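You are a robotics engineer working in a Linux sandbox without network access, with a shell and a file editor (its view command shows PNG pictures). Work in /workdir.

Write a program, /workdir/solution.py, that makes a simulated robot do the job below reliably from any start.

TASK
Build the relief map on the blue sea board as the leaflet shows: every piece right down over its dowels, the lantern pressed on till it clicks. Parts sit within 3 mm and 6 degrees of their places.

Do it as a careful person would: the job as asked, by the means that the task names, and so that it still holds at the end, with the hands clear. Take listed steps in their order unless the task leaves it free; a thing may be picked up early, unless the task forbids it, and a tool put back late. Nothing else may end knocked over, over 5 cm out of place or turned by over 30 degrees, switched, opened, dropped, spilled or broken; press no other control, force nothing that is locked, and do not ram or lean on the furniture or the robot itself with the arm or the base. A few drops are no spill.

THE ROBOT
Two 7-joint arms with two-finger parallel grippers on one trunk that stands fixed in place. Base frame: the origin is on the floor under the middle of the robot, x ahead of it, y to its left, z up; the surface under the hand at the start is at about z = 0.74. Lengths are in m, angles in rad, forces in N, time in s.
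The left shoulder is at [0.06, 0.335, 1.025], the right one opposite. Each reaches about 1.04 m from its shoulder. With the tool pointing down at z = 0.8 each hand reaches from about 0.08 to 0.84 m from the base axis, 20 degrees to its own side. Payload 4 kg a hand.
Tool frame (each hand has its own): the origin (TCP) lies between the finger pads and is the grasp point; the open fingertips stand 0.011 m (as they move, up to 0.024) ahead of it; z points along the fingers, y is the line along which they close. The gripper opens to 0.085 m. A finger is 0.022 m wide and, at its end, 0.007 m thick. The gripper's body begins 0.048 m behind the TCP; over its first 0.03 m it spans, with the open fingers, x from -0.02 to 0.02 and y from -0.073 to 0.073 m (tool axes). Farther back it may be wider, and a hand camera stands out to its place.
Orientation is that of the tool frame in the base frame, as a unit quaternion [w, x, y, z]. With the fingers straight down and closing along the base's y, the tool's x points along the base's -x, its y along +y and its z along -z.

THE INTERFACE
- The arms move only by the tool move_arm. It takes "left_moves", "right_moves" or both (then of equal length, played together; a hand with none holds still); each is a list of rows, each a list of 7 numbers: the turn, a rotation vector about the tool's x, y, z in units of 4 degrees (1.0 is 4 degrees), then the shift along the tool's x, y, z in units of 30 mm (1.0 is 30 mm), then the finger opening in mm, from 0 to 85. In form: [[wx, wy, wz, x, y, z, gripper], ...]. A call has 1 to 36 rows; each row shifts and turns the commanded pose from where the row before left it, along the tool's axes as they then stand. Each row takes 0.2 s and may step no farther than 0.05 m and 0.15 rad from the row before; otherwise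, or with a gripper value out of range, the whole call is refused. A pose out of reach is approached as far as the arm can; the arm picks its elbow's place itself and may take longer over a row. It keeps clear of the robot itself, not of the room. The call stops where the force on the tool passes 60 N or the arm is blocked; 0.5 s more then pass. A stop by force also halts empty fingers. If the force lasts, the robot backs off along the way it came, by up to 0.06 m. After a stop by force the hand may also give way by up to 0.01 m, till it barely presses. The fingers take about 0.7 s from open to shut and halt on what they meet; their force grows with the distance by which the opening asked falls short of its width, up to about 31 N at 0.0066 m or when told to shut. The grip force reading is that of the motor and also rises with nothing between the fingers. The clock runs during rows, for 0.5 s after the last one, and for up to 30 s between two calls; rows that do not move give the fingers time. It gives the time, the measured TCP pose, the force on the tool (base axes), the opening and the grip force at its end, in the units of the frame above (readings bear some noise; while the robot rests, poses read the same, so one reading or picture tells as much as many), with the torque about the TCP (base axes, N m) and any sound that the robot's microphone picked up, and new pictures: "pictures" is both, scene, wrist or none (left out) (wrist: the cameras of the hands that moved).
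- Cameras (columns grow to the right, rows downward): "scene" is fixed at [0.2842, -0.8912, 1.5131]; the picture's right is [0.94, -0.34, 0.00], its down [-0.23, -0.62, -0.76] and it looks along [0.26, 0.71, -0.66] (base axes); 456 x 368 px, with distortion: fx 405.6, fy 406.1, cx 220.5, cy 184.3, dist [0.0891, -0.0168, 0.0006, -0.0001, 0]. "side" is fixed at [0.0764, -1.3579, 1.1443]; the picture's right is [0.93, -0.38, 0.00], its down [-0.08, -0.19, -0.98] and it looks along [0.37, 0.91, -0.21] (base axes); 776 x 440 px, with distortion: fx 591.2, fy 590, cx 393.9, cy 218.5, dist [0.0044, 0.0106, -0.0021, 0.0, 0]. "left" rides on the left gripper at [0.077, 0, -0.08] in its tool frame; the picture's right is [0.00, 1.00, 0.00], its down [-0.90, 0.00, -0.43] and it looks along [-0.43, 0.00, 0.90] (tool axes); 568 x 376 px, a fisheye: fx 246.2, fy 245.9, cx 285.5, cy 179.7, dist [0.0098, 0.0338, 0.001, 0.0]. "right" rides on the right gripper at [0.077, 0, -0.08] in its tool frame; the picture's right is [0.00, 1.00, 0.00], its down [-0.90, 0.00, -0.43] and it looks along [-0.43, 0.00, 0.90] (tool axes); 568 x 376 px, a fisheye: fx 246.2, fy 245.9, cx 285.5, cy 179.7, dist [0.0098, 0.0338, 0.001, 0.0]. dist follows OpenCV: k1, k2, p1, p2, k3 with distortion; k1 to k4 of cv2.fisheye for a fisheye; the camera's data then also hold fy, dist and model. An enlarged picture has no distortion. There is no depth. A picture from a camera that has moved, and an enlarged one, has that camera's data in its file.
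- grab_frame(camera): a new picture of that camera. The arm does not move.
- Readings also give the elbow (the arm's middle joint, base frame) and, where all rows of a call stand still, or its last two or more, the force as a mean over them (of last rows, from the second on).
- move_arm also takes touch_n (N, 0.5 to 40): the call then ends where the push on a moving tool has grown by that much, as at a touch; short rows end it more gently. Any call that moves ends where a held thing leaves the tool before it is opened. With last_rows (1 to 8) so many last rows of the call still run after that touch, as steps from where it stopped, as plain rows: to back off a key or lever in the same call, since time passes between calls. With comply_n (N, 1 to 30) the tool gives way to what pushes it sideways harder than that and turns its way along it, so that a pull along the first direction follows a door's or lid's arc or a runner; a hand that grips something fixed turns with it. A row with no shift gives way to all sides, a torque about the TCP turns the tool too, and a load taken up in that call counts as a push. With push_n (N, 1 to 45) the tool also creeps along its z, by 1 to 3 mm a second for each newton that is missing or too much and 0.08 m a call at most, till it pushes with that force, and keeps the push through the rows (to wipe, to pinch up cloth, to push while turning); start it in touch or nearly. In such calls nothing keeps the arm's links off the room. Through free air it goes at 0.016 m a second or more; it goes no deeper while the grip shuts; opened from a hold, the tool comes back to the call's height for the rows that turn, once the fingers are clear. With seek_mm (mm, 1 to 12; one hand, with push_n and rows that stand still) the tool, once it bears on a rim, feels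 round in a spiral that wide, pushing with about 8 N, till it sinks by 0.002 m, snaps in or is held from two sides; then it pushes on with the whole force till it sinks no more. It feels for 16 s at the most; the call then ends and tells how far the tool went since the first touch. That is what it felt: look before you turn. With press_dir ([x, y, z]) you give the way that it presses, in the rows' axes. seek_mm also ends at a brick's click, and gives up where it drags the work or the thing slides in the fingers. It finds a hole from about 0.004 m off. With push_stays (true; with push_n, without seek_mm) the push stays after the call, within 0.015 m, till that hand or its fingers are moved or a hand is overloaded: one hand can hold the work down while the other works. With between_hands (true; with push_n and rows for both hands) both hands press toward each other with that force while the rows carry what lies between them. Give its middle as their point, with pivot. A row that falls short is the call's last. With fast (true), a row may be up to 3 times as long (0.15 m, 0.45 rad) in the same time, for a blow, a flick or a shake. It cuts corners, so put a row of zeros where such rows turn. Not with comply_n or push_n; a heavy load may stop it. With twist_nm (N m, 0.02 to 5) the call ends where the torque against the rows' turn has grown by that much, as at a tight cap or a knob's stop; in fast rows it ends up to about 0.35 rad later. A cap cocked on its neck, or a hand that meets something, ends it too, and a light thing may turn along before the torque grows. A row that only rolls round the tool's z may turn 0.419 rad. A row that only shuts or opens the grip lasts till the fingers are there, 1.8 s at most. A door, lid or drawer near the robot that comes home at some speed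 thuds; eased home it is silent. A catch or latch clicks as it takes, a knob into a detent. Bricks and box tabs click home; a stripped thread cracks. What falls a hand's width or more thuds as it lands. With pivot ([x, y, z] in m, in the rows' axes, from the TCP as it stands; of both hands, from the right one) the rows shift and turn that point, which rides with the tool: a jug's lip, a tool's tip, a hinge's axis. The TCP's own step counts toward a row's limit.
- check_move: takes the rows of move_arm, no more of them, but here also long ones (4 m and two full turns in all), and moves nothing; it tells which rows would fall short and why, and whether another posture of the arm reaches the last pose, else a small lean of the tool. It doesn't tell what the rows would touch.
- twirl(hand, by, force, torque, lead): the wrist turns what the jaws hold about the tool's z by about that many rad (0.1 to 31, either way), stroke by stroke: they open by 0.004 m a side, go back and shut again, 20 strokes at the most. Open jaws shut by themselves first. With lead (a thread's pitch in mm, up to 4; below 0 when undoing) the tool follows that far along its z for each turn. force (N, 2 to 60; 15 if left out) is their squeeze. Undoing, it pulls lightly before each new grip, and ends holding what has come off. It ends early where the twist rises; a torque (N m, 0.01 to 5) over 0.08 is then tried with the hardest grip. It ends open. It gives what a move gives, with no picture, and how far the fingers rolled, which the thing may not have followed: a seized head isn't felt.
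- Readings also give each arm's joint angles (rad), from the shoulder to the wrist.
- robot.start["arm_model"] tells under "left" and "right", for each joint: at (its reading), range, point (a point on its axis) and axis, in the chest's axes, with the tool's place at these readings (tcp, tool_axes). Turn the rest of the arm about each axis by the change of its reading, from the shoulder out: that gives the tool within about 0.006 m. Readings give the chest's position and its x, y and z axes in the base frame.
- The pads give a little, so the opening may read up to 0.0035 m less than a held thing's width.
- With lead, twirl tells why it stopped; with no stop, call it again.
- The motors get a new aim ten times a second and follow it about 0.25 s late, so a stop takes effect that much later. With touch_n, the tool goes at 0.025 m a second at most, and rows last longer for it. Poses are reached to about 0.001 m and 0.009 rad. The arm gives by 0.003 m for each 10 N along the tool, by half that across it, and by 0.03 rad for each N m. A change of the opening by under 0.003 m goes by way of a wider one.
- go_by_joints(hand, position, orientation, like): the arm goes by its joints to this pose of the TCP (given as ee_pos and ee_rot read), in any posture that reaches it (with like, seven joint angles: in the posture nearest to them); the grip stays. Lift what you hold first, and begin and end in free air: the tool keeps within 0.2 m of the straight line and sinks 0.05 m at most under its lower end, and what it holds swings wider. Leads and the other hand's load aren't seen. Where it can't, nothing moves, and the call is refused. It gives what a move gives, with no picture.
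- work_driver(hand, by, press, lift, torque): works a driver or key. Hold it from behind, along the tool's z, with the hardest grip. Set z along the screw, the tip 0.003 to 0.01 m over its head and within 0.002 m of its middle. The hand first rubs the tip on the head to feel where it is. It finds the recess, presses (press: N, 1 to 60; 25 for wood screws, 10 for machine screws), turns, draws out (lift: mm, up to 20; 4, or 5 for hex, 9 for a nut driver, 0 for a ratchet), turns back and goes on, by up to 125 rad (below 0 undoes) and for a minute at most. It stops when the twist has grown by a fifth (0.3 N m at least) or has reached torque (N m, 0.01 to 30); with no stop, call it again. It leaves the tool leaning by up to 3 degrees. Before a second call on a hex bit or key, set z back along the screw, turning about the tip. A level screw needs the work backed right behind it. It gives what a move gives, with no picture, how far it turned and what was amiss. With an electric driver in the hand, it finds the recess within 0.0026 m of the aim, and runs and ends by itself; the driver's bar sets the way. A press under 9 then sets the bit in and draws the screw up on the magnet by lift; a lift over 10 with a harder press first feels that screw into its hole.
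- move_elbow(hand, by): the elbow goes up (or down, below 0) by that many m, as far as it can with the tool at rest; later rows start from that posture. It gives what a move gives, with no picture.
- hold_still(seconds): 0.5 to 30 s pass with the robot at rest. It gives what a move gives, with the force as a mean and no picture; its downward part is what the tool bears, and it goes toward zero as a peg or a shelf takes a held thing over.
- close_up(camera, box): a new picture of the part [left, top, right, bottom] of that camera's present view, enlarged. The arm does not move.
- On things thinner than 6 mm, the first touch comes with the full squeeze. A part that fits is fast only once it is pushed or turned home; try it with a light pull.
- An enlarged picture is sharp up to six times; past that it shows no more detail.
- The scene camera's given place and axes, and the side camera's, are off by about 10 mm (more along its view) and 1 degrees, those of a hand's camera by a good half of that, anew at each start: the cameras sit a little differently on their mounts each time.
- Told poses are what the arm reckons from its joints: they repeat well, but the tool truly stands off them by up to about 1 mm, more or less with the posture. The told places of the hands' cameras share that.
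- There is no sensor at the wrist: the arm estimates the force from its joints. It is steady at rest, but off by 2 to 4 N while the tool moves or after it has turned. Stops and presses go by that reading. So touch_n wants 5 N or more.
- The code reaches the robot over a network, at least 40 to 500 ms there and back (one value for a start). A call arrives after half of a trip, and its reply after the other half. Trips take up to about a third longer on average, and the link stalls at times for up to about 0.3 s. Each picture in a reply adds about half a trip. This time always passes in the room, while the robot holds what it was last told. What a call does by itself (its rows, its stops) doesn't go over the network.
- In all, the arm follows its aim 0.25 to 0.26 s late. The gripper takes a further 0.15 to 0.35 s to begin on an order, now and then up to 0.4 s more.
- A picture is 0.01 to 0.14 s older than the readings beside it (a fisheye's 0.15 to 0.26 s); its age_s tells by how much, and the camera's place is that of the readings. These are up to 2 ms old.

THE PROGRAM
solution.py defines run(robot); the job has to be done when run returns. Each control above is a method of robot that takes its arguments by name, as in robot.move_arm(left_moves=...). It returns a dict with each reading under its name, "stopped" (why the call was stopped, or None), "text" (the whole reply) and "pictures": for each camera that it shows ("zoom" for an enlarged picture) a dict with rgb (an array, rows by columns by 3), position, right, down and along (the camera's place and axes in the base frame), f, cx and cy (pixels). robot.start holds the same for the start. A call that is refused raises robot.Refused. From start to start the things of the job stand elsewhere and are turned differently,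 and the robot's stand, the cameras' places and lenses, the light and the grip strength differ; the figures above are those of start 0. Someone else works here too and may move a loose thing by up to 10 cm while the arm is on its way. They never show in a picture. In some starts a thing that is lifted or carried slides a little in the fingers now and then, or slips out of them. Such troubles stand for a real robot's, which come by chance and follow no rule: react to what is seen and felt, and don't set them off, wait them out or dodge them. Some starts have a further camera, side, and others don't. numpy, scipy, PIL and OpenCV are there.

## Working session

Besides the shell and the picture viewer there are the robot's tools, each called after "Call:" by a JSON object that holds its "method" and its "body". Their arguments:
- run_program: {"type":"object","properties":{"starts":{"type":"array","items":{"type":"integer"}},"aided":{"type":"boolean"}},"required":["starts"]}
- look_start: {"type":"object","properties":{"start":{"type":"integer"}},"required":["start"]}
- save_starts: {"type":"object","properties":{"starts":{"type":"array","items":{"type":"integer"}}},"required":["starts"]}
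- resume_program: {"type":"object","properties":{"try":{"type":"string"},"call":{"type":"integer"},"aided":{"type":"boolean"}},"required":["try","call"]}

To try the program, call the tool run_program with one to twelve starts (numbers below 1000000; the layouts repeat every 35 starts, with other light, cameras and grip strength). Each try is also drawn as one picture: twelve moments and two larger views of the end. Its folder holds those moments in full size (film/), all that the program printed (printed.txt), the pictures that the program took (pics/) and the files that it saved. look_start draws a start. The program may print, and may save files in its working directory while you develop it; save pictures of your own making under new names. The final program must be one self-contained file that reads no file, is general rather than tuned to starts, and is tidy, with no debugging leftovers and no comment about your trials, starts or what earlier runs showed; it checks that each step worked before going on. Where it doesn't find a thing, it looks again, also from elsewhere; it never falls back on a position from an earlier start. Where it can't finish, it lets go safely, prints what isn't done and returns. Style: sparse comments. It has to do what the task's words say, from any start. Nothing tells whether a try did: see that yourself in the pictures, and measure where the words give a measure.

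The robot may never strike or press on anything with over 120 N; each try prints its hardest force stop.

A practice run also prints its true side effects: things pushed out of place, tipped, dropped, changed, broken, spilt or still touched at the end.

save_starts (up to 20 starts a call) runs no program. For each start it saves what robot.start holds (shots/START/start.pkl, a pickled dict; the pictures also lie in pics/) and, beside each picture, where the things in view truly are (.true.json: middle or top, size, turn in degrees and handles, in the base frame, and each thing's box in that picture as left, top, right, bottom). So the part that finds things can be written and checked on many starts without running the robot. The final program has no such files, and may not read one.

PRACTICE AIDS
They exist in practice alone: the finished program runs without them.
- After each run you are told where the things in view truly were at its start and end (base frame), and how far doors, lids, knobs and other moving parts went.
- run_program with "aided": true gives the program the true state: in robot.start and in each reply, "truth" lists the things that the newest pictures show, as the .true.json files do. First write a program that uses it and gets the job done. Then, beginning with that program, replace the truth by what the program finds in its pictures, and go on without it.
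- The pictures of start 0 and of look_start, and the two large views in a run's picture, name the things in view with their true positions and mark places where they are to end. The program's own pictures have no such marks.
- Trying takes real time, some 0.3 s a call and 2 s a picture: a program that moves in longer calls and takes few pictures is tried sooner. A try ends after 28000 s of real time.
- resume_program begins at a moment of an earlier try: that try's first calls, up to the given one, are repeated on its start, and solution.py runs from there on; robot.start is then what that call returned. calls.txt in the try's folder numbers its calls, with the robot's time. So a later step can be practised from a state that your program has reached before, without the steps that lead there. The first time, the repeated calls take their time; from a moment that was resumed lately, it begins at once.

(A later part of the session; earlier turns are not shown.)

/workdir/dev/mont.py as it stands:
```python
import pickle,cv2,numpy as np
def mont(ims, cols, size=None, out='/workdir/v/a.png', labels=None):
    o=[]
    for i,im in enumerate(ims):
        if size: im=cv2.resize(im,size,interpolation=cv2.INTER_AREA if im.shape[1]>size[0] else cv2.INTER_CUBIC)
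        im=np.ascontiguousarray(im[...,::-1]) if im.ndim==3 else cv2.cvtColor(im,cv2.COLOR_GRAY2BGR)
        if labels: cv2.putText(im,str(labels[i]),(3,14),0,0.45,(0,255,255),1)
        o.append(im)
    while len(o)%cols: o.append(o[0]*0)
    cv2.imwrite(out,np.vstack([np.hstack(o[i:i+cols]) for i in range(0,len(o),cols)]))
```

```bash
cd /workdir/dev; ls; wc -l src/*.py; cat build.py; cat src/h_job.py
```

```text
ba.py
ba0.npy
ba0.py
ba_zoom.npy
base.py
board6.pkl
boards.pkl
build.py
col.py
d1.py
d2.py
drops.pkl
ed.py
eng.py
grip.py
h0.py
h1.py
j1.py
l2.py
leaf.py
leaflets.pkl
lg.py
mk.py
mock.py
mont.py
outl.pkl
outl.py
outl2.py
ov.py
ov2.py
p1.py
parts0.pkl
poses.pkl
prof.py
r1.py
rect.py
sol.py
src
st.py
t1.py
t2.py
t3.py
t4.py
t5.py
t6.py
t7.py
t8.py
t9.py
x1.py
x2.py
x3.py
x_log.py
    75 src/a_head.py
   150 src/b_solids.py
   127 src/c_parts.py
   161 src/d_views.py
   160 src/e_arm.py
   302 src/f_plan.py
   110 src/f_right.py
   231 src/g_find.py
   128 src/g_hunt.py
   518 src/h_job.py
  1962 total
import glob, sys, os
here = os.path.dirname(os.path.abspath(__file__))
mods = sorted(glob.glob(here + '/src/[a-y]_*.py'))
text = '\n\n\n'.join(open(m).read().strip('\n') for m in mods) + '\n'
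open(here + '/sol.py', 'w').write(text)
for extra in sys.argv[1:]:
    if extra != 'final': text += '\n\n' + open(extra).read()
if len(sys.argv) > 1: open(here + '/../solution.py', 'w').write(text)
print(len(text.splitlines()), 'lines')
# ---------------------------------------------------------------- the job

IN_VIEW = [1 * MM, 1 * MM, 0.2 * MM, 0.001, 0.001, 0.004]
CLOSE = np.array([3, 1.5, 0.8]) * MM
ATTEMPTS = 16


def around(point, size):
    return point + grid(*[(-size, 0, size)] * 2, [0])


def facing_like(kind, pose, other):
    """The pose, turned as near to the other as the part's symmetry allows."""
    turn = yaw_of(inv(pose) @ other)
    return pose @ level((0, 0, 0), turn if kind.round else turn - wrap(turn * kind.symmetry) / kind.symmetry)


def sits(kind, pose, goal, depth):
    off = untwist(inv(facing_like(kind, goal, pose)) @ pose)
    return norm(off[:2]) < 2.5 * MM and abs(off[2]) < depth and norm(off[3:]) < 5 * DEG


def pegs(kind, spot):
    """The tips of what the part goes over, in the frame of its place."""
    tips = np.array([(0, 0, 6.5)]) * MM if kind is LANTERN else apply(inv(spot), np.array(DOWELS)[:, :3] * MM)
    return tips[kind.body.contains(tips * [1, 1, 0] + MM * UP)]


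def downward(arm):
    return [float(v) for v in -arm.pose[2, :3]]


class Job:
    def __init__(self, robot):
        self.robot = robot
        self.arms = [Arm(robot, name) for name in HANDS]
        self.bench = None
        self.done = {}  # the part in each place of the leaflet's list
        self.failures = 0  # at the present place
        self.rng = np.random.default_rng(0)

    # -- moving about

    def park(self, arm):
        if norm(arm.pose[:3, 3] - arm.rest[:3, 3]) > 0.02:
            try:
                self.travel(arm, arm.rest, alone=False)
            except Setback:
                self.untangle(arm)

    def travel(self, arm, goal, alone=True):
        if alone:
            self.park(next(other for other in self.arms if other is not arm))
        for again in (True, False):
            stations = route(arm, arm.pose, goal, self.bench, max(arm.width, arm.opening), arm.load, arm.held)
            if stations is None and not again:
                raise Setback("there is no clear way")
            stopped = arm.go(*stations) if stations else "fell short"
            self.check_load(arm)
            if not stopped:
                return
            note("SETBACK", "travel", stations is None, stopped[:40], show(inv(goal) @ arm.pose), arm.reading("joint angles"), goal[:3, 3], goal[:3, 2], arm.wind(goal)[0])
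            if stopped != "fell short" or not again:
                raise Setback(f"the {arm.name} arm was stopped on its way")
            self.untangle(arm)

    def untangle(self, arm):
        """Draws the hand up and back, then takes the arm to rest in its usual posture."""
        high = shifted(arm.pose, max(1.0 - arm.pose[2, 3], 0) * UP)
        arm.go(*climb(arm, arm.pose, 0.06)[1:], drawn_in(arm, shifted(high, (min(0.55 - high[0, 3], 0), 0, 0))))
        self.check_load(arm)
        arm.unwind()
        self.check_load(arm)

    def check_load(self, arm):
        if arm.load and arm.width < min(arm.gripped - 6 * MM, 8 * MM):
            note("SETBACK", "DROP", arm.load.kind.name, arm.pose[:3, 3], arm.reply["t"], "thud" in arm.reply["text"])
            part, arm.load = arm.load, None
            part.pose, part.lost, part.fallen = arm.pose @ arm.held, True, True
            arm.go(*climb(arm, arm.pose, 0.05)[1:])
            raise Setback(f"the {part.kind.name} slipped out")

    def look_at(self, point, distance, arms=None, size=0.25, **wishes):
        """A view of the place from the best viewpoint that can be reached; without a size, the whole fisheye view."""
        for arm, tool in itertools.islice(viewpoints(self.bench, arms or self.arms, point, distance, **wishes), 0, 20, 4):
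            arm.opening = WIDE_OPEN
            with contextlib.suppress(Setback):
                self.travel(arm, tool)
                return arm, arm.look(around(point, size) if size else None)
        raise Setback("there is no viewpoint within reach")

    # -- finding things

    def first_views(self):
        def fixed(pictures):
            return [View(pictures[name], camera_pose(pictures[name])) for name in ("scene", "side") if name in pictures]

        pictures = self.robot.start["pictures"]
        yield from [arm.view(pictures[arm.name], arm.width) for arm in self.arms] + fixed(pictures)
        for arm in self.arms:
            arm.unwind()
        yield from fixed(self.robot.grab_frame(camera="scene")["pictures"])
        for arm, aside in itertools.product(self.arms, (0.2, 0.0)):
            arm.go(frame((0.42, aside * arm.side, 1.05), hand_axes(np.pi, 20 * DEG)))
            yield arm.look()
            arm.go(arm.rest)

    def find_board(self):
        for view in self.first_views():
            match = sight_board(view, BOARD_HEIGHT)
            if match:
                self.bench = Bench(level((*match.pose[:2, 3], BOARD_HEIGHT), yaw_of(match.pose)))
                return
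        raise Setback("the board is not to be seen")

    def survey(self):
        """Seats each hand's camera by the board, then finds the leaflet and the parts."""
        bench, sightings, leaflets = self.bench, [], []
        for arm in self.arms:
            arm.unwind()
        for arm in self.arms:
            before = len(sightings)
            for wind, lean in ((0.6, 0), (2.0, 10), (4.6, 10), (3.2, 30), (1.3, 0), (3.9, 20), (2.6, 20), (5.2, 0)):
                if len(sightings) < before + 4:
                    _, view = self.look_at(bench.board[:3, 3], 0.27, [arm], 0.17, wind=wind, lean=lean * DEG)
                    match = sight_board(view, bench.board[2, 3])
                    sightings += [(arm, view.told, inv(view.pose) @ match.pose)] if match else []
            if len(sightings) < before + 3:
                raise Setback(f"the {arm.name} hand's camera does not see the board well")
            board, mounts, miss = calibrate(sightings)
            note("calibration", len(sightings), miss, board[:3, 3] / MM)
            if miss > 3:
                raise Setback("the views of the board disagree")
            bench.set_board(board)
            for other, mount in mounts.items():
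                other.mount = mount
            for wind, enough in ((3.2, 0.68), (2.4, 0.6)):
                if not leaflets or leaflets[0].share < enough:
                    _, view = self.look_at(apply(board, np.array([0, 0.13, 0.03])), 0.32, [arm], None, wind=wind, lean=50 * DEG)
                    leaflets = sorted(leaflets + [sight_leaflet(view, board)], key=lambda match: -match.share)
                    note("leaflet", show(inv(board) @ leaflets[0].pose), leaflets[0].share, leaflets[0].count)
                    bench.leaflets = [leaflets[0].pose] if leaflets[0].share > 0.55 else bench.leaflets
            for spot in bench.spots(arm.side):
                self.inspect(spot, 0.42, [arm])
        note("missing", [p.kind.name for p in bench.parts if p.lost])
        for part in bench.parts:
            if part.lost:
                self.seek(part, 20 * DEG)

    def check_board(self):
        """Makes sure that the board is where it was, or else finds it again."""
        bench = self.bench
        for distance, slant in ((0.3, 0), (0.38, 15), (0.34, 30)):
            _, view = self.look_at(bench.board[:3, 3], distance, size=0.6 * distance, slant=slant * DEG)
            match = fit([view], BOARD, bench.board, IN_VIEW, CLOSE, bench.things()[1:])
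            note("check board %.2f %d" % (match.share, match.count), show(inv(bench.board) @ match.pose))
            if match.share < 0.7:
                match = sight_board(view, bench.board[2, 3], lambda pose: [
                    (p.kind.body, pose @ inv(bench.board) @ p.pose) for p in bench.parts if p.placed])
            if match:
                if norm(match.pose[:2, 3] - bench.board[:2, 3]) > 1.5 * MM or abs(yaw_of(inv(bench.board) @ match.pose)) > 0.01:
                    bench.move_board(match.pose)
                return
        raise Setback("the board is not to be seen")

    def inspect(self, point, distance, arms=None, size=0.25, **wishes):
        """Looks over a stretch of the table, and closer at whatever there could be a missing part."""
        arm, view = self.look_at(point, distance, arms, size, **wishes)
        riddles, tried = refresh(view, self.bench)[1], []
        for tint, middle, length, _ in riddles:
            missing = [p.kind for p in self.bench.parts if p.lost and not p.fallen]
            wanted = any(tint in kind.tints and 14 * MM < length < 2.5 * kind.body.radius + 0.02 for kind in missing)
            if wanted and len(tried) < 3 and all(norm(middle - other) > 0.04 for other in tried):
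                tried.append(middle)
                seen = refresh(arm.look(around(middle, 0.03 + 0.6 * length)), self.bench)[0]
                note("riddle", tint, middle, round(length / MM), [p.kind.name for p in seen])
        return view, riddles

    def examine(self, part, point):
        """Looks from two sides at a place where a missing part may lie."""
        kind, bench, views = part.kind, self.bench, []
        for slant in (15, 35):
            wishes = dict(size=kind.body.radius + 0.035, slant=slant * DEG, unlike=views)
            views.append(self.look_at(point, 0.18 + kind.body.radius, **wishes)[1])
        places = [bench.board @ spot for index, (other, spot) in enumerate(LEAFLET_ORDER) if other is kind and index not in self.done]
        match = sight_fallen(views, bench, part, point, [pose for pose in places if norm(pose[:3, 3] - point) < 0.1])
        note("examine", kind.name, point, "%.2f %d" % (match.share, match.count), apply(match.pose, kind.body.middle), "tilt %.0f" % (tilt_of(match.pose) / DEG))
        if match.share > 0.66 and match.count >= 40:
            part.pose, part.lost, part.fallen = match.pose, False, True
            if tilt_of(part.pose) < (6 if kind.round else 2.5) * DEG:
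                part.pose = level(part.middle, yaw_of(part.pose)) @ frame(-kind.body.middle)
                if part.pose[2, 3] < bench.table + 3 * MM:
                    part.pose[2, 3], part.fallen = bench.table, False

    def seek(self, part, slant=0.0):
        """Looks for a missing part: first where it was, then all over the table."""
        bench, tried = self.bench, []
        places = [(spot, 0.36, 0.25) for spot in bench.spots(1) + bench.spots(-1) + [bench.board[:3, 3]]]
        if part.pose is not None:
            last = np.r_[part.middle[:2], bench.table + 0.02]
            places = [(last, 0.3, 0.17)] + sorted(places, key=lambda place: norm(place[0] - last))
        for point, distance, size in places:
            with contextlib.suppress(Setback):
                view, riddles = self.inspect(point, distance, size=size, slant=slant)
                hunches = suspects(view, bench, part, riddles)[:3] if part.lost else []
                for hunch in hunches + [point] * (part.fallen and distance < 0.33):
                    if part.lost and all(norm((hunch - other)[:2]) > 0.025 for other in tried):
                        tried.append(hunch)
                        self.examine(part, hunch)
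            if not part.lost:
                return

    # -- handling

    def approach(self, arm, part, tool, opening):
        """Brings the hand over a pose at the part and looks again. Gives that pose, moved as the part has."""
        kind, before = part.kind, part.pose
        arm.opening = opening
        self.travel(arm, lead_in(arm, tool)[0])
        view = arm.look(np.r_[apply(part.pose, kind.body.skin), around(part.middle, 0.04)])
        if part not in refresh(view, self.bench)[0]:
            part.lost = True
            raise Setback(f"the {kind.name} is not where it was")
        part.pose = facing_like(kind, part.pose, before)
        moved = untwist(inv(before) @ part.pose)
        note("take", arm.name, "lean %.0f roll %.0f" % (np.arcsin(tool[2, 0]) / DEG, np.arcsin(tool[2, 1]) / DEG), "moved", show(inv(before) @ part.pose))
        if norm(moved[:3]) > 12 * MM or norm(moved[3:]) > 10 * DEG:
            raise Setback(f"the {kind.name} has been moved")
        return part.pose @ inv(before) @ tool

    def take(self, part, pick):
        arm, kind = pick.arm, part.kind
        tool = self.approach(arm, part, pick.tool, pick.opening)
        if self.bench.clutter(part).room(tool, pick.opening) < 0.5 * MM:
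            raise Setback(f"there is no room round the {kind.name}")
        hover, near = lead_in(arm, tool)
        stopped = arm.play(arm.between(arm.pose, near, 0.01) + arm.between(near, tool, 4 * MM) + [tool], touch_n=9)
        reached = not stopped or norm(arm.pose[:3, 3] - tool[:3, 3]) < 2.5 * MM
        if reached:
            arm.grip(0)
        note("width %.1f of %.1f" % (arm.width / MM, pick.grasp.width / MM), show(inv(tool) @ arm.pose), arm.reading("wrist_force"), stopped and stopped[:60])
        if not reached or abs(arm.width - pick.grasp.width + MM) > (7 if part.fallen else 4) * MM or arm.width < 6 * MM:
            arm.grip(pick.opening)
            arm.go(near, hover, step=0.015)
            part.lost = True
            raise Setback(f"the grip missed the {kind.name}")
        arm.load, arm.held, arm.gripped = part, inv(arm.pose) @ tool @ inv(pick.grasp.tool), arm.width

    def release(self, arm, opening, *stations):
        arm.grip(opening)
        arm.load = None
        arm.go(*stations, *lead_in(arm, (stations or [arm.pose])[-1])[::-1], step=0.015)

    def drag(self, part, arm, tool, shift):
        tool = self.approach(arm, part, tool, 0.04)
        arm.grip(0)
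        arm.go(shifted(tool, 0.02 * UP), shifted(tool, 4 * MM * UP), step=0.015, rest=1)
        arm.go(shifted(tool, -3 * MM * UP), step=1 * MM, touch_n=5)
        start = arm.pose
        arm.play([start] * 3 + arm.between(start, shifted(start, shift), 6 * MM), push_n=8, press_dir=downward(arm))
        note("dragged", shift, arm.pose[:3, 3] - start[:3, 3], arm.reading("wrist_force"))
        part.pose, part.lost = shifted(part.pose, (arm.pose - start)[:3, 3] * [1, 1, 0]), True
        self.release(arm, 0)

    def sight_hold(self, arm, beside=np.zeros((0, 3))):
        """Looks how the load sits in the hand. Gives the view."""
        part, guess = arm.load, arm.pose @ arm.held
        view = arm.look(np.r_[apply(guess, part.kind.body.skin), beside])
        hold = sight_load(view, part.kind, guess)
        if part.fallen or hold.share < 0.6:
            hold = max(hold, sight_pinched(view, part.kind, guess), key=lambda match: match.share)
        note("  hold %.2f %d" % (hold.share, hold.count), show(inv(guess) @ hold.pose))
        if hold.share > 0.55:
            arm.held = inv(arm.pose) @ hold.pose
        return view, hold.share > 0.55

    def gauge(self, arm, spot):
        """From one picture: how the load sits in the hand, and the pose of its place."""
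        kind, bench = arm.load.kind, self.bench
        view, held = self.sight_hold(arm, around((bench.board @ spot)[:3, 3], 0.06))
        load = (kind.body, arm.pose @ arm.held)
        if not held or tilt_of(load[1]) > 15 * DEG:
            raise Setback(f"the {kind.name} sits badly in the hand")
        placed = [(p.kind.body, p.pose) for p in bench.parts if p.placed]
        board = fit([view], BOARD, bench.board, IN_VIEW, CLOSE, placed + [load])
        note("  board %.2f %d" % (board.share, board.count), show(inv(bench.board) @ board.pose))
        if board.share < 0.5 and board.count > 20:
            raise Setback("the board is not where it was")
        goal = board.pose @ spot
        if kind is LANTERN:
            under = next(p for p in bench.parts if p.kind is LIGHTHOUSE)
            match = fit([view], LIGHTHOUSE.body, board.pose @ inv(bench.board) @ under.pose, IN_VIEW, CLOSE, bench.things(under))
            note("  lighthouse %.2f %d" % (match.share, match.count), (match.pose[:3, 3] - goal[:3, 3]) / MM)
            if match.share > 0.6:
                goal[:2, 3] = match.pose[:2, 3]
        return facing_like(kind, goal, load[1])

    def insert(self, arm, spot, put):
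        """Lowers the load over its dowels and lets go."""
        part, kind = arm.load, arm.load.kind
        tips = pegs(kind, spot)
        height, clicked = tips[:, 2].max() + 5 * MM, False
        self.travel(arm, shifted(facing_like(kind, put.pose, put.tool @ arm.held), height * UP) @ inv(arm.held))
        for attempt in range(6):
            part.pose = arm.pose @ arm.held
            goal = self.gauge(arm, spot)
            off = inv(goal) @ arm.pose @ arm.held
            if attempt:
                height = apply(off, tips * [1, 1, 0])[:, 2].max() + 0.5 * MM
            seat = shifted(goal, np.r_[self.rng.normal(0, 0.4 * MM, 2), 0] * (attempt > 1)) @ inv(arm.held)
            top = shifted(seat, height * UP)
            way = arm.between(arm.pose, top, 2 * MM) + [top] + arm.between(top, shifted(seat, -1 * MM * UP), 2.2 * MM)
            stopped = arm.play(way + way[-1:], touch_n=8)
            self.check_load(arm)
            clicked |= arm.heard_click
            note("  off", show(off), "down", stopped and stopped[:18], show(inv(goal) @ arm.pose @ arm.held), arm.reading("wrist_force"))
            if clicked and kind is LANTERN or (arm.pose @ arm.held)[2, 3] - goal[2, 3] < min(0.65 * tips[:, 2].min(), 5.5 * MM):
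                break
            arm.go(shifted(arm.pose, 3 * MM * UP))
        else:
            raise Setback(f"the {kind.name} does not go down")
        for force in (15, 30) if kind is LANTERN else ():
            if not clicked:
                arm.play([arm.pose] * 10, push_n=force, press_dir=downward(arm))
                clicked = arm.heard_click
                note("SETBACK", "second press", clicked)
        part.pose, part.fallen = goal, False
        self.release(arm, put.opening)
        return clicked or kind is not LANTERN

    def shows_in_place(self, view, part, spot):
        """Whether the view shows the part seated in its place; None if it shows too little of it."""
        bench = self.bench
        board = fit([view], BOARD, bench.board, IN_VIEW, CLOSE, bench.things()[1:])
        goal = facing_like(part.kind, board.pose @ spot, part.pose)
        there = fit([view], part.kind.body, goal, [MM, MM, 2 * MM, 0.02, 0.02, 0.02], CLOSE, bench.things(part))
        note("  set", part.kind.name, "%.2f %d" % (there.share, there.count), show(inv(goal) @ there.pose), "board %.2f %d" % (board.share, board.count), show(inv(bench.board) @ board.pose))
        return there.share > 0.64 and sits(part.kind, there.pose, goal, 4.5 * MM) if there.count >= 15 else None

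    def put_down(self, arm, put):
        """Sets a load that was taken upright on a free spot."""
        part = arm.load
        pose = facing_like(part.kind, put.pose, put.tool @ arm.held)
        self.travel(arm, shifted(pose, 0.02 * UP) @ inv(arm.held))
        if not self.sight_hold(arm)[1] or tilt_of(arm.pose @ arm.held) > 10 * DEG:
            raise Setback(f"the {part.kind.name} sits badly in the hand")
        self.lower(arm, facing_like(part.kind, pose, arm.pose @ arm.held) @ inv(arm.held))
        part.pose, part.fallen = pose, False
        self.release(arm, put.opening)

    def lower(self, arm, seat):
        arm.go(shifted(seat, 0.012 * UP), shifted(seat, -1.5 * MM * UP), step=2 * MM, touch_n=6)
        note("put down", seat[:3, 3], show(inv(seat) @ arm.pose))
        self.check_load(arm)

    def lay_down(self, arm):
        """Sets the load down on the table, however it is held: upright if that can be done."""
        part, kind, bench = arm.load, arm.load.kind, self.bench
        for looked in (False, True):
            part.pose = arm.pose @ arm.held
            options = set_downs(bench, arm, part, Grasp(0, 0, inv(arm.held), arm.width))
            put = next((put for _, put in self.shuffled(options)[:8]
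                        if route(arm, arm.pose, shifted(put.tool, 0.02 * UP), bench, arm.width, part, arm.held)), None)
            if not put:
                raise Setback(f"there is nowhere to set the {kind.name} down")
            note("lay down", put.pose[:3, 3], "lean %.0f roll %.0f tilt %.0f" % (np.arcsin(put.tool[2, 0]) / DEG, np.arcsin(put.tool[2, 1]) / DEG, tilt_of(put.pose) / DEG))
            above = shifted(put.tool, 0.02 * UP)
            self.travel(arm, above)
            if not looked:
                part.fallen, before = True, arm.held
                self.sight_hold(arm)
                slide = untwist(inv(facing_like(kind, before, arm.held)) @ arm.held)
                if norm(slide[:3]) < 3 * MM and norm(slide[3:]) < 3 * DEG:
                    break
        self.lower(arm, put.tool)
        part.pose, part.lost = shifted(toppled(kind, shifted(put.pose, -bench.table * UP)), bench.table * UP), True
        self.release(arm, put.opening, way_out(kind, put))

    # -- the order of work

    def shuffled(self, options):
        """The options by their cost, which counts the less the more has gone wrong."""
        return sorted(options, key=lambda option: option[0] + self.failures * self.rng.random())

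    def best_plan(self, parts, goal, rise):
        """(part, pick, put) of the best plan for any of these upright parts."""
        options = [(*plan, part) for part in parts for plan in plans(self.bench, self.arms, part, goal, rise)[:40]]
        for cost, pick, put, part in self.shuffled(options)[:10]:
            if workable(self.bench, part, pick, put, rise if put.pose is goal else 0.02):
                note("plan %.1f" % cost, "direct" if put.pose is goal else "staged")
                return part, pick, put
        return None

    def free(self, part):
        """Does something for a part that cannot be taken the usual way."""
        bench = self.bench
        drag = next(drags(bench, self.arms, part), None) if part.kind.flat and not part.fallen else None
        if drag and self.failures % 4 < 3:
            return self.drag(part, *drag)
        for cost, pick, _ in self.shuffled(rescues(bench, self.arms, part))[:1]:
            note("rescue %.1f" % cost)
            part.fallen = True
            self.take(part, pick)
            return self.lay_down(pick.arm)
        outline = cKDTree(apply(part.pose, part.kind.body.skin))
        others = [(outline.query(apply(p.pose, p.kind.body.skin))[0].min(), p) for p in bench.parts
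                  if not (p is part or p.placed or p.lost or p.fallen)]
        for distance, other in sorted(others, key=lambda entry: entry[0]):
            plan = self.best_plan([other], None, 0.03) if distance < 0.12 else None
            if plan:
                self.take(other, plan[1])
                return self.put_down(plan[1].arm, plan[2])
        raise Setback(f"there is no way to take the {part.kind.name}")

    def step(self, index):
        """Brings a part to this place of the leaflet's list, or nearer to it."""
        bench, (kind, spot) = self.bench, LEAFLET_ORDER[index]
        for part in bench.parts:
            if part.lost and (part.kind is kind or part.pose is not None and not self.failures):
                part.fallen |= self.failures > 1
                self.seek(part, self.failures % 3 * 18 * DEG)
        loose = [p for p in bench.parts if p.kind is kind and not p.placed and not p.lost]
        if not loose:
            raise Setback(f"the {kind.name} is not to be seen")
        goal = bench.board @ spot
        loose = [p for p in loose if p.fallen][:1] or loose
        part = loose[0]
        if not sits(kind, part.pose, goal, (1.2 if kind is LANTERN else 2.5) * MM):
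            plan = self.best_plan([p for p in loose if tilt_of(p.pose) < 3 * DEG], goal, max(pegs(kind, spot)[:, 2].max() + 5 * MM, 0.03))
            if not plan:
                return self.free(part)
            part, pick, put = plan
            self.take(part, pick)
            if put.pose is not goal:
                return self.put_down(pick.arm, put)
            clicked = self.insert(pick.arm, spot, put)
            view = pick.arm.look(np.r_[apply(part.pose, kind.body.skin), around(part.middle, 0.06)])
            if not (self.shows_in_place(view, part, spot) and clicked):
                part.lost = part.fallen = True
                raise Setback(f"the {kind.name} needs a closer look")
        part.pose, part.placed, part.fallen = facing_like(kind, goal, part.pose), True, False
        self.done[index] = part

    def free_hands(self):
        for arm, _ in itertools.product(self.arms, range(3)):
            if arm.load:
                with contextlib.suppress(Setback):
                    self.lay_down(arm)

    def fill(self, index):
        self.failures = 0
        for _ in range(ATTEMPTS):
            try:
                self.step(index)
            except Setback as trouble:
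                print(f"Trying again: {trouble}.")
                note("trouble", trouble)
                self.failures += 1
                self.free_hands()
                if any(arm.load for arm in self.arms):
                    raise
                if "board" in str(trouble) or self.failures % 3 == 0:
                    self.check_board()
            if index in self.done:
                return
        raise Setback(f"the {LEAFLET_ORDER[index][0].name} could not be put in its place")

    def review(self):
        """Looks over the map from several sides, and takes what doesn't show in its place off the list."""
        doubts, views = dict(self.done), []
        for slant in (10, 30, 30):
            if doubts:
                views.append(self.look_at(self.bench.board[:3, 3] + 0.03 * UP, 0.26, size=0.14, slant=slant * DEG, unlike=views)[1])
                doubts = {i: part for i, part in doubts.items() if not self.shows_in_place(views[-1], part, LEAFLET_ORDER[i][1])}
        for index, part in doubts.items():
            note("SETBACK", "doubt", part.kind.name)
            part.placed, part.lost, part.fallen = False, True, True
            del self.done[index]

    def build(self):
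        self.find_board()
        for last in (False, False, True):
            try:
                self.survey()
                break
            except Setback:
                if last:
                    raise
                self.check_board()
        for reviewed in (False, True):
            for index in range(len(LEAFLET_ORDER)):
                if index not in self.done:
                    note("==", LEAFLET_ORDER[index][0].name)
                    self.fill(index)
            if not reviewed:
                self.review()

    def withdraw(self):
        """Lets go of whatever is held and takes both hands clear."""
        self.free_hands()
        for arm in self.arms:
            with contextlib.suppress(Setback):
                if arm.load:
                    arm.go(shifted(arm.pose, (self.bench.table - arm.pose[2, 3]) * UP), step=4 * MM, touch_n=6)
                    self.release(arm, arm.width + 12 * MM)
                self.park(arm)


def run(robot):
    job = Job(robot)
    try:
        job.build()
    except (Setback, robot.Refused) as trouble:
        print(f"Stopping: {trouble}.")
    if job.bench:
        job.withdraw()
    missing = [kind.name for index, (kind, _) in enumerate(LEAFLET_ORDER) if index not in job.done]
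    print("Not done: " + ", ".join(missing) if missing else "The relief map is built.")
```

```bash
cd /workdir/dev; cat x_log.py x1.py x3.py; cat lg.py
```

```text
import pickle, time
np.set_printoptions(precision=2, suppress=True, linewidth=200)
LOG = dict(views=[], calls=[])
T0 = time.time()
_look, _play = Arm.look, Arm.play
def look(self, points=None):
    v = _look(self, points)
    pic = dict(v.lens); pic['rgb'] = cv2.imencode('.png', pic['rgb'])[1]
    j = LOG.get('job'); b = j and j.bench
    state = b and dict(board=b.board, leaflets=b.leaflets, parts=[(p.kind.name, p.pose, p.lost, p.placed) for p in b.parts])
    LOG['views'].append(dict(pic=pic, arm=self.name, width=self.width, tool=self.pose, mount=self.mount, camera=self.camera, state=state, held=self.held if self.load else None, load=self.load and self.load.kind.name, n=LOG.get('n'), tag=LOG.get('tag'), ncall=len(LOG['calls']), t=self.reply['t']))
    return v
def play(self, poses, **o):
    r = _play(self, poses, **o)
    LOG['calls'].append(dict(arm=self.name, n=len(poses), goal=poses[-1], pose=self.pose, o=o, r=r, text=self.reply['text'], tag=LOG.get('tag'), opening=self.opening, real=time.time() - T0, t=self.reply['t']))
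    return r
Arm.look, Arm.play = look, play
def note(*a):
    line = ' '.join(map(str, ('[%d]' % LOG.get('n', 0),) + a))
    open('notes.txt', 'a').write(line + '\n')
    if a[0] in ('SETBACK', 'END') and a[1] != 'DROP' or a[0] == 'trouble' and 'slipped' not in line: print(line[:75])
def show(P):
    x = untwist(P); return '(%.1f %.1f %.1f | %.1f %.1f %.1f)' % (*x[:3] / MM, *x[3:] / DEG)
def count_calls(robot):
    for name in ('move_arm', 'close_up', 'grab_frame', 'go_by_joints', 'hold_still'):
        def wrapped(*a, _f=getattr(robot, name), **k):
            LOG['n'] = LOG.get('n', 0) + 1
            return _f(*a, **k)
        try: setattr(robot, name, wrapped)
        except Exception: pass
def dump():
    j = LOG.pop('job', None)
    if j and j.bench: LOG['end'] = dict(board=j.bench.board, leaflets=j.bench.leaflets, mounts={a.name: a.mount for a in j.arms}, parts=[(p.kind.name, p.pose, p.lost, p.placed) for p in j.bench.parts])
    pickle.dump(LOG, open('log.pkl', 'wb'))
    print('real %.0f s, cpu %.0f s, %d calls, %d views' % (time.time() - T0, time.process_time(), len(LOG['calls']), len(LOG['views'])))
_run, _Job = run, Job.__init__
def _init(self, robot):
    _Job(self, robot); LOG['job'] = self
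Job.__init__ = _init
_print = print
def print(*a):
    if not str(a[0]).startswith('Trying'): _print(*a)
def run(robot):
    count_calls(robot)
    try: _run(robot)
    finally: dump()
CH = dict(rng=None, n=0)
_go = Arm.go
def go(self, *stations, **o):
    if CH['rng'] is None: CH['rng'] = np.random.default_rng(int(abs(self.robot.start['left_ee_pos'][0]) * 1e4) + SEED)
    rng = CH['rng']
    if self.load and not o and len(stations) > 1 and not self.load.fallen and CH['n'] < MAXDROPS and rng.random() < PDROP.get(self.load.kind.name, PDROP['']):
        poses = []
        for s in stations: poses += self.between(poses[-1] if poses else self.pose, s, .03) + [s]
        n = int(rng.uniform(.25, .85) * len(poses)); poses = poses[:n + 2]; CH['n'] += 1
        steps = [untwist(inv(a) @ b) for a, b in zip([self.pose] + poses, poses)]
        rows = [[float(v) for v in (*s[3:] / (4 * DEG), *s[:3] / (30 * MM), 0 if j < n else min(85, self.width / MM + 12))] for j, s in enumerate(steps)]
        for f in range(0, len(rows), 36): self.reply = self.robot.move_arm(**{self.name + '_moves': rows[f:f + 36]})
        note('chaos'); _go(self, shifted(self.pose, .02 * UP)); self.grip(0)
        return 'dropped'
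    return _go(self, *stations, **o)
Arm.go = go
SEED, MAXDROPS, PDROP = 0, 6, {'': .25, 'lantern': .6, 'boat': .5, 'bridge': .4, 'tower': .4, 'lighthouse': .4}
from sol import *
from mont import mont
import pickle, glob, sys, time
np.set_printoptions(precision=2,suppress=True,linewidth=200)
K={k.name:k for k,_ in LEAFLET_ORDER}
def load(run):
    d=sorted(glob.glob('/workdir/runs/%s*'%run))[0]
    return pickle.load(open(d+'/log.pkl','rb'))
def pic(e):
    p=dict(e['pic']); p['rgb']=cv2.imdecode(p['rgb'],1); return p
def view(e):
    a=Arm.__new__(Arm); a.mount,a.camera=e['mount'],e['camera']; t=e['tool'] if 'tool' in e else camera_pose(e['pic'])@inv(a.camera); a.name='x'; a.reply={'x_ee_pos':t[:3,3],'x_ee_rot':np.roll(Rotation.from_matrix(t[:3,:3]).as_quat(),1)}
    return a.view(pic(e),e['width'])
def bench(e):
    s=e['state']; b=Bench(s['board']); b.leaflets=s['leaflets']
    for p,(n,pose,lost,placed) in zip(b.parts,s['parts']): p.pose,p.lost,p.placed=pose,lost,placed
    return b
def draw(v,body,pose,im=None,col=(255,0,255),bl=()):
    im=v.lens['rgb'].copy() if im is None else im
    for p in v.project(v.trace(body,pose,bl)[0]): cv2.circle(im,tuple(int(a) for a in p*16),14,col,-1,cv2.LINE_AA,4)
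    return im
def show(P):
    x = untwist(P); return '(%.1f %.1f %.1f | %.1f %.1f %.1f)' % (*x[:3] / MM, *x[3:] / DEG)
if __name__=='__main__':
    L=load(sys.argv[1]); ns=[int(a) for a in sys.argv[2:]]
    es=[e for e in L['views'] if e['n'] in ns] if ns else L['views'][-12:]
    mont([pic(e)['rgb'] for e in es],min(4,len(es)),(380,380) if len(es)>3 else (500,500),labels=[e['n'] for e in es])
```

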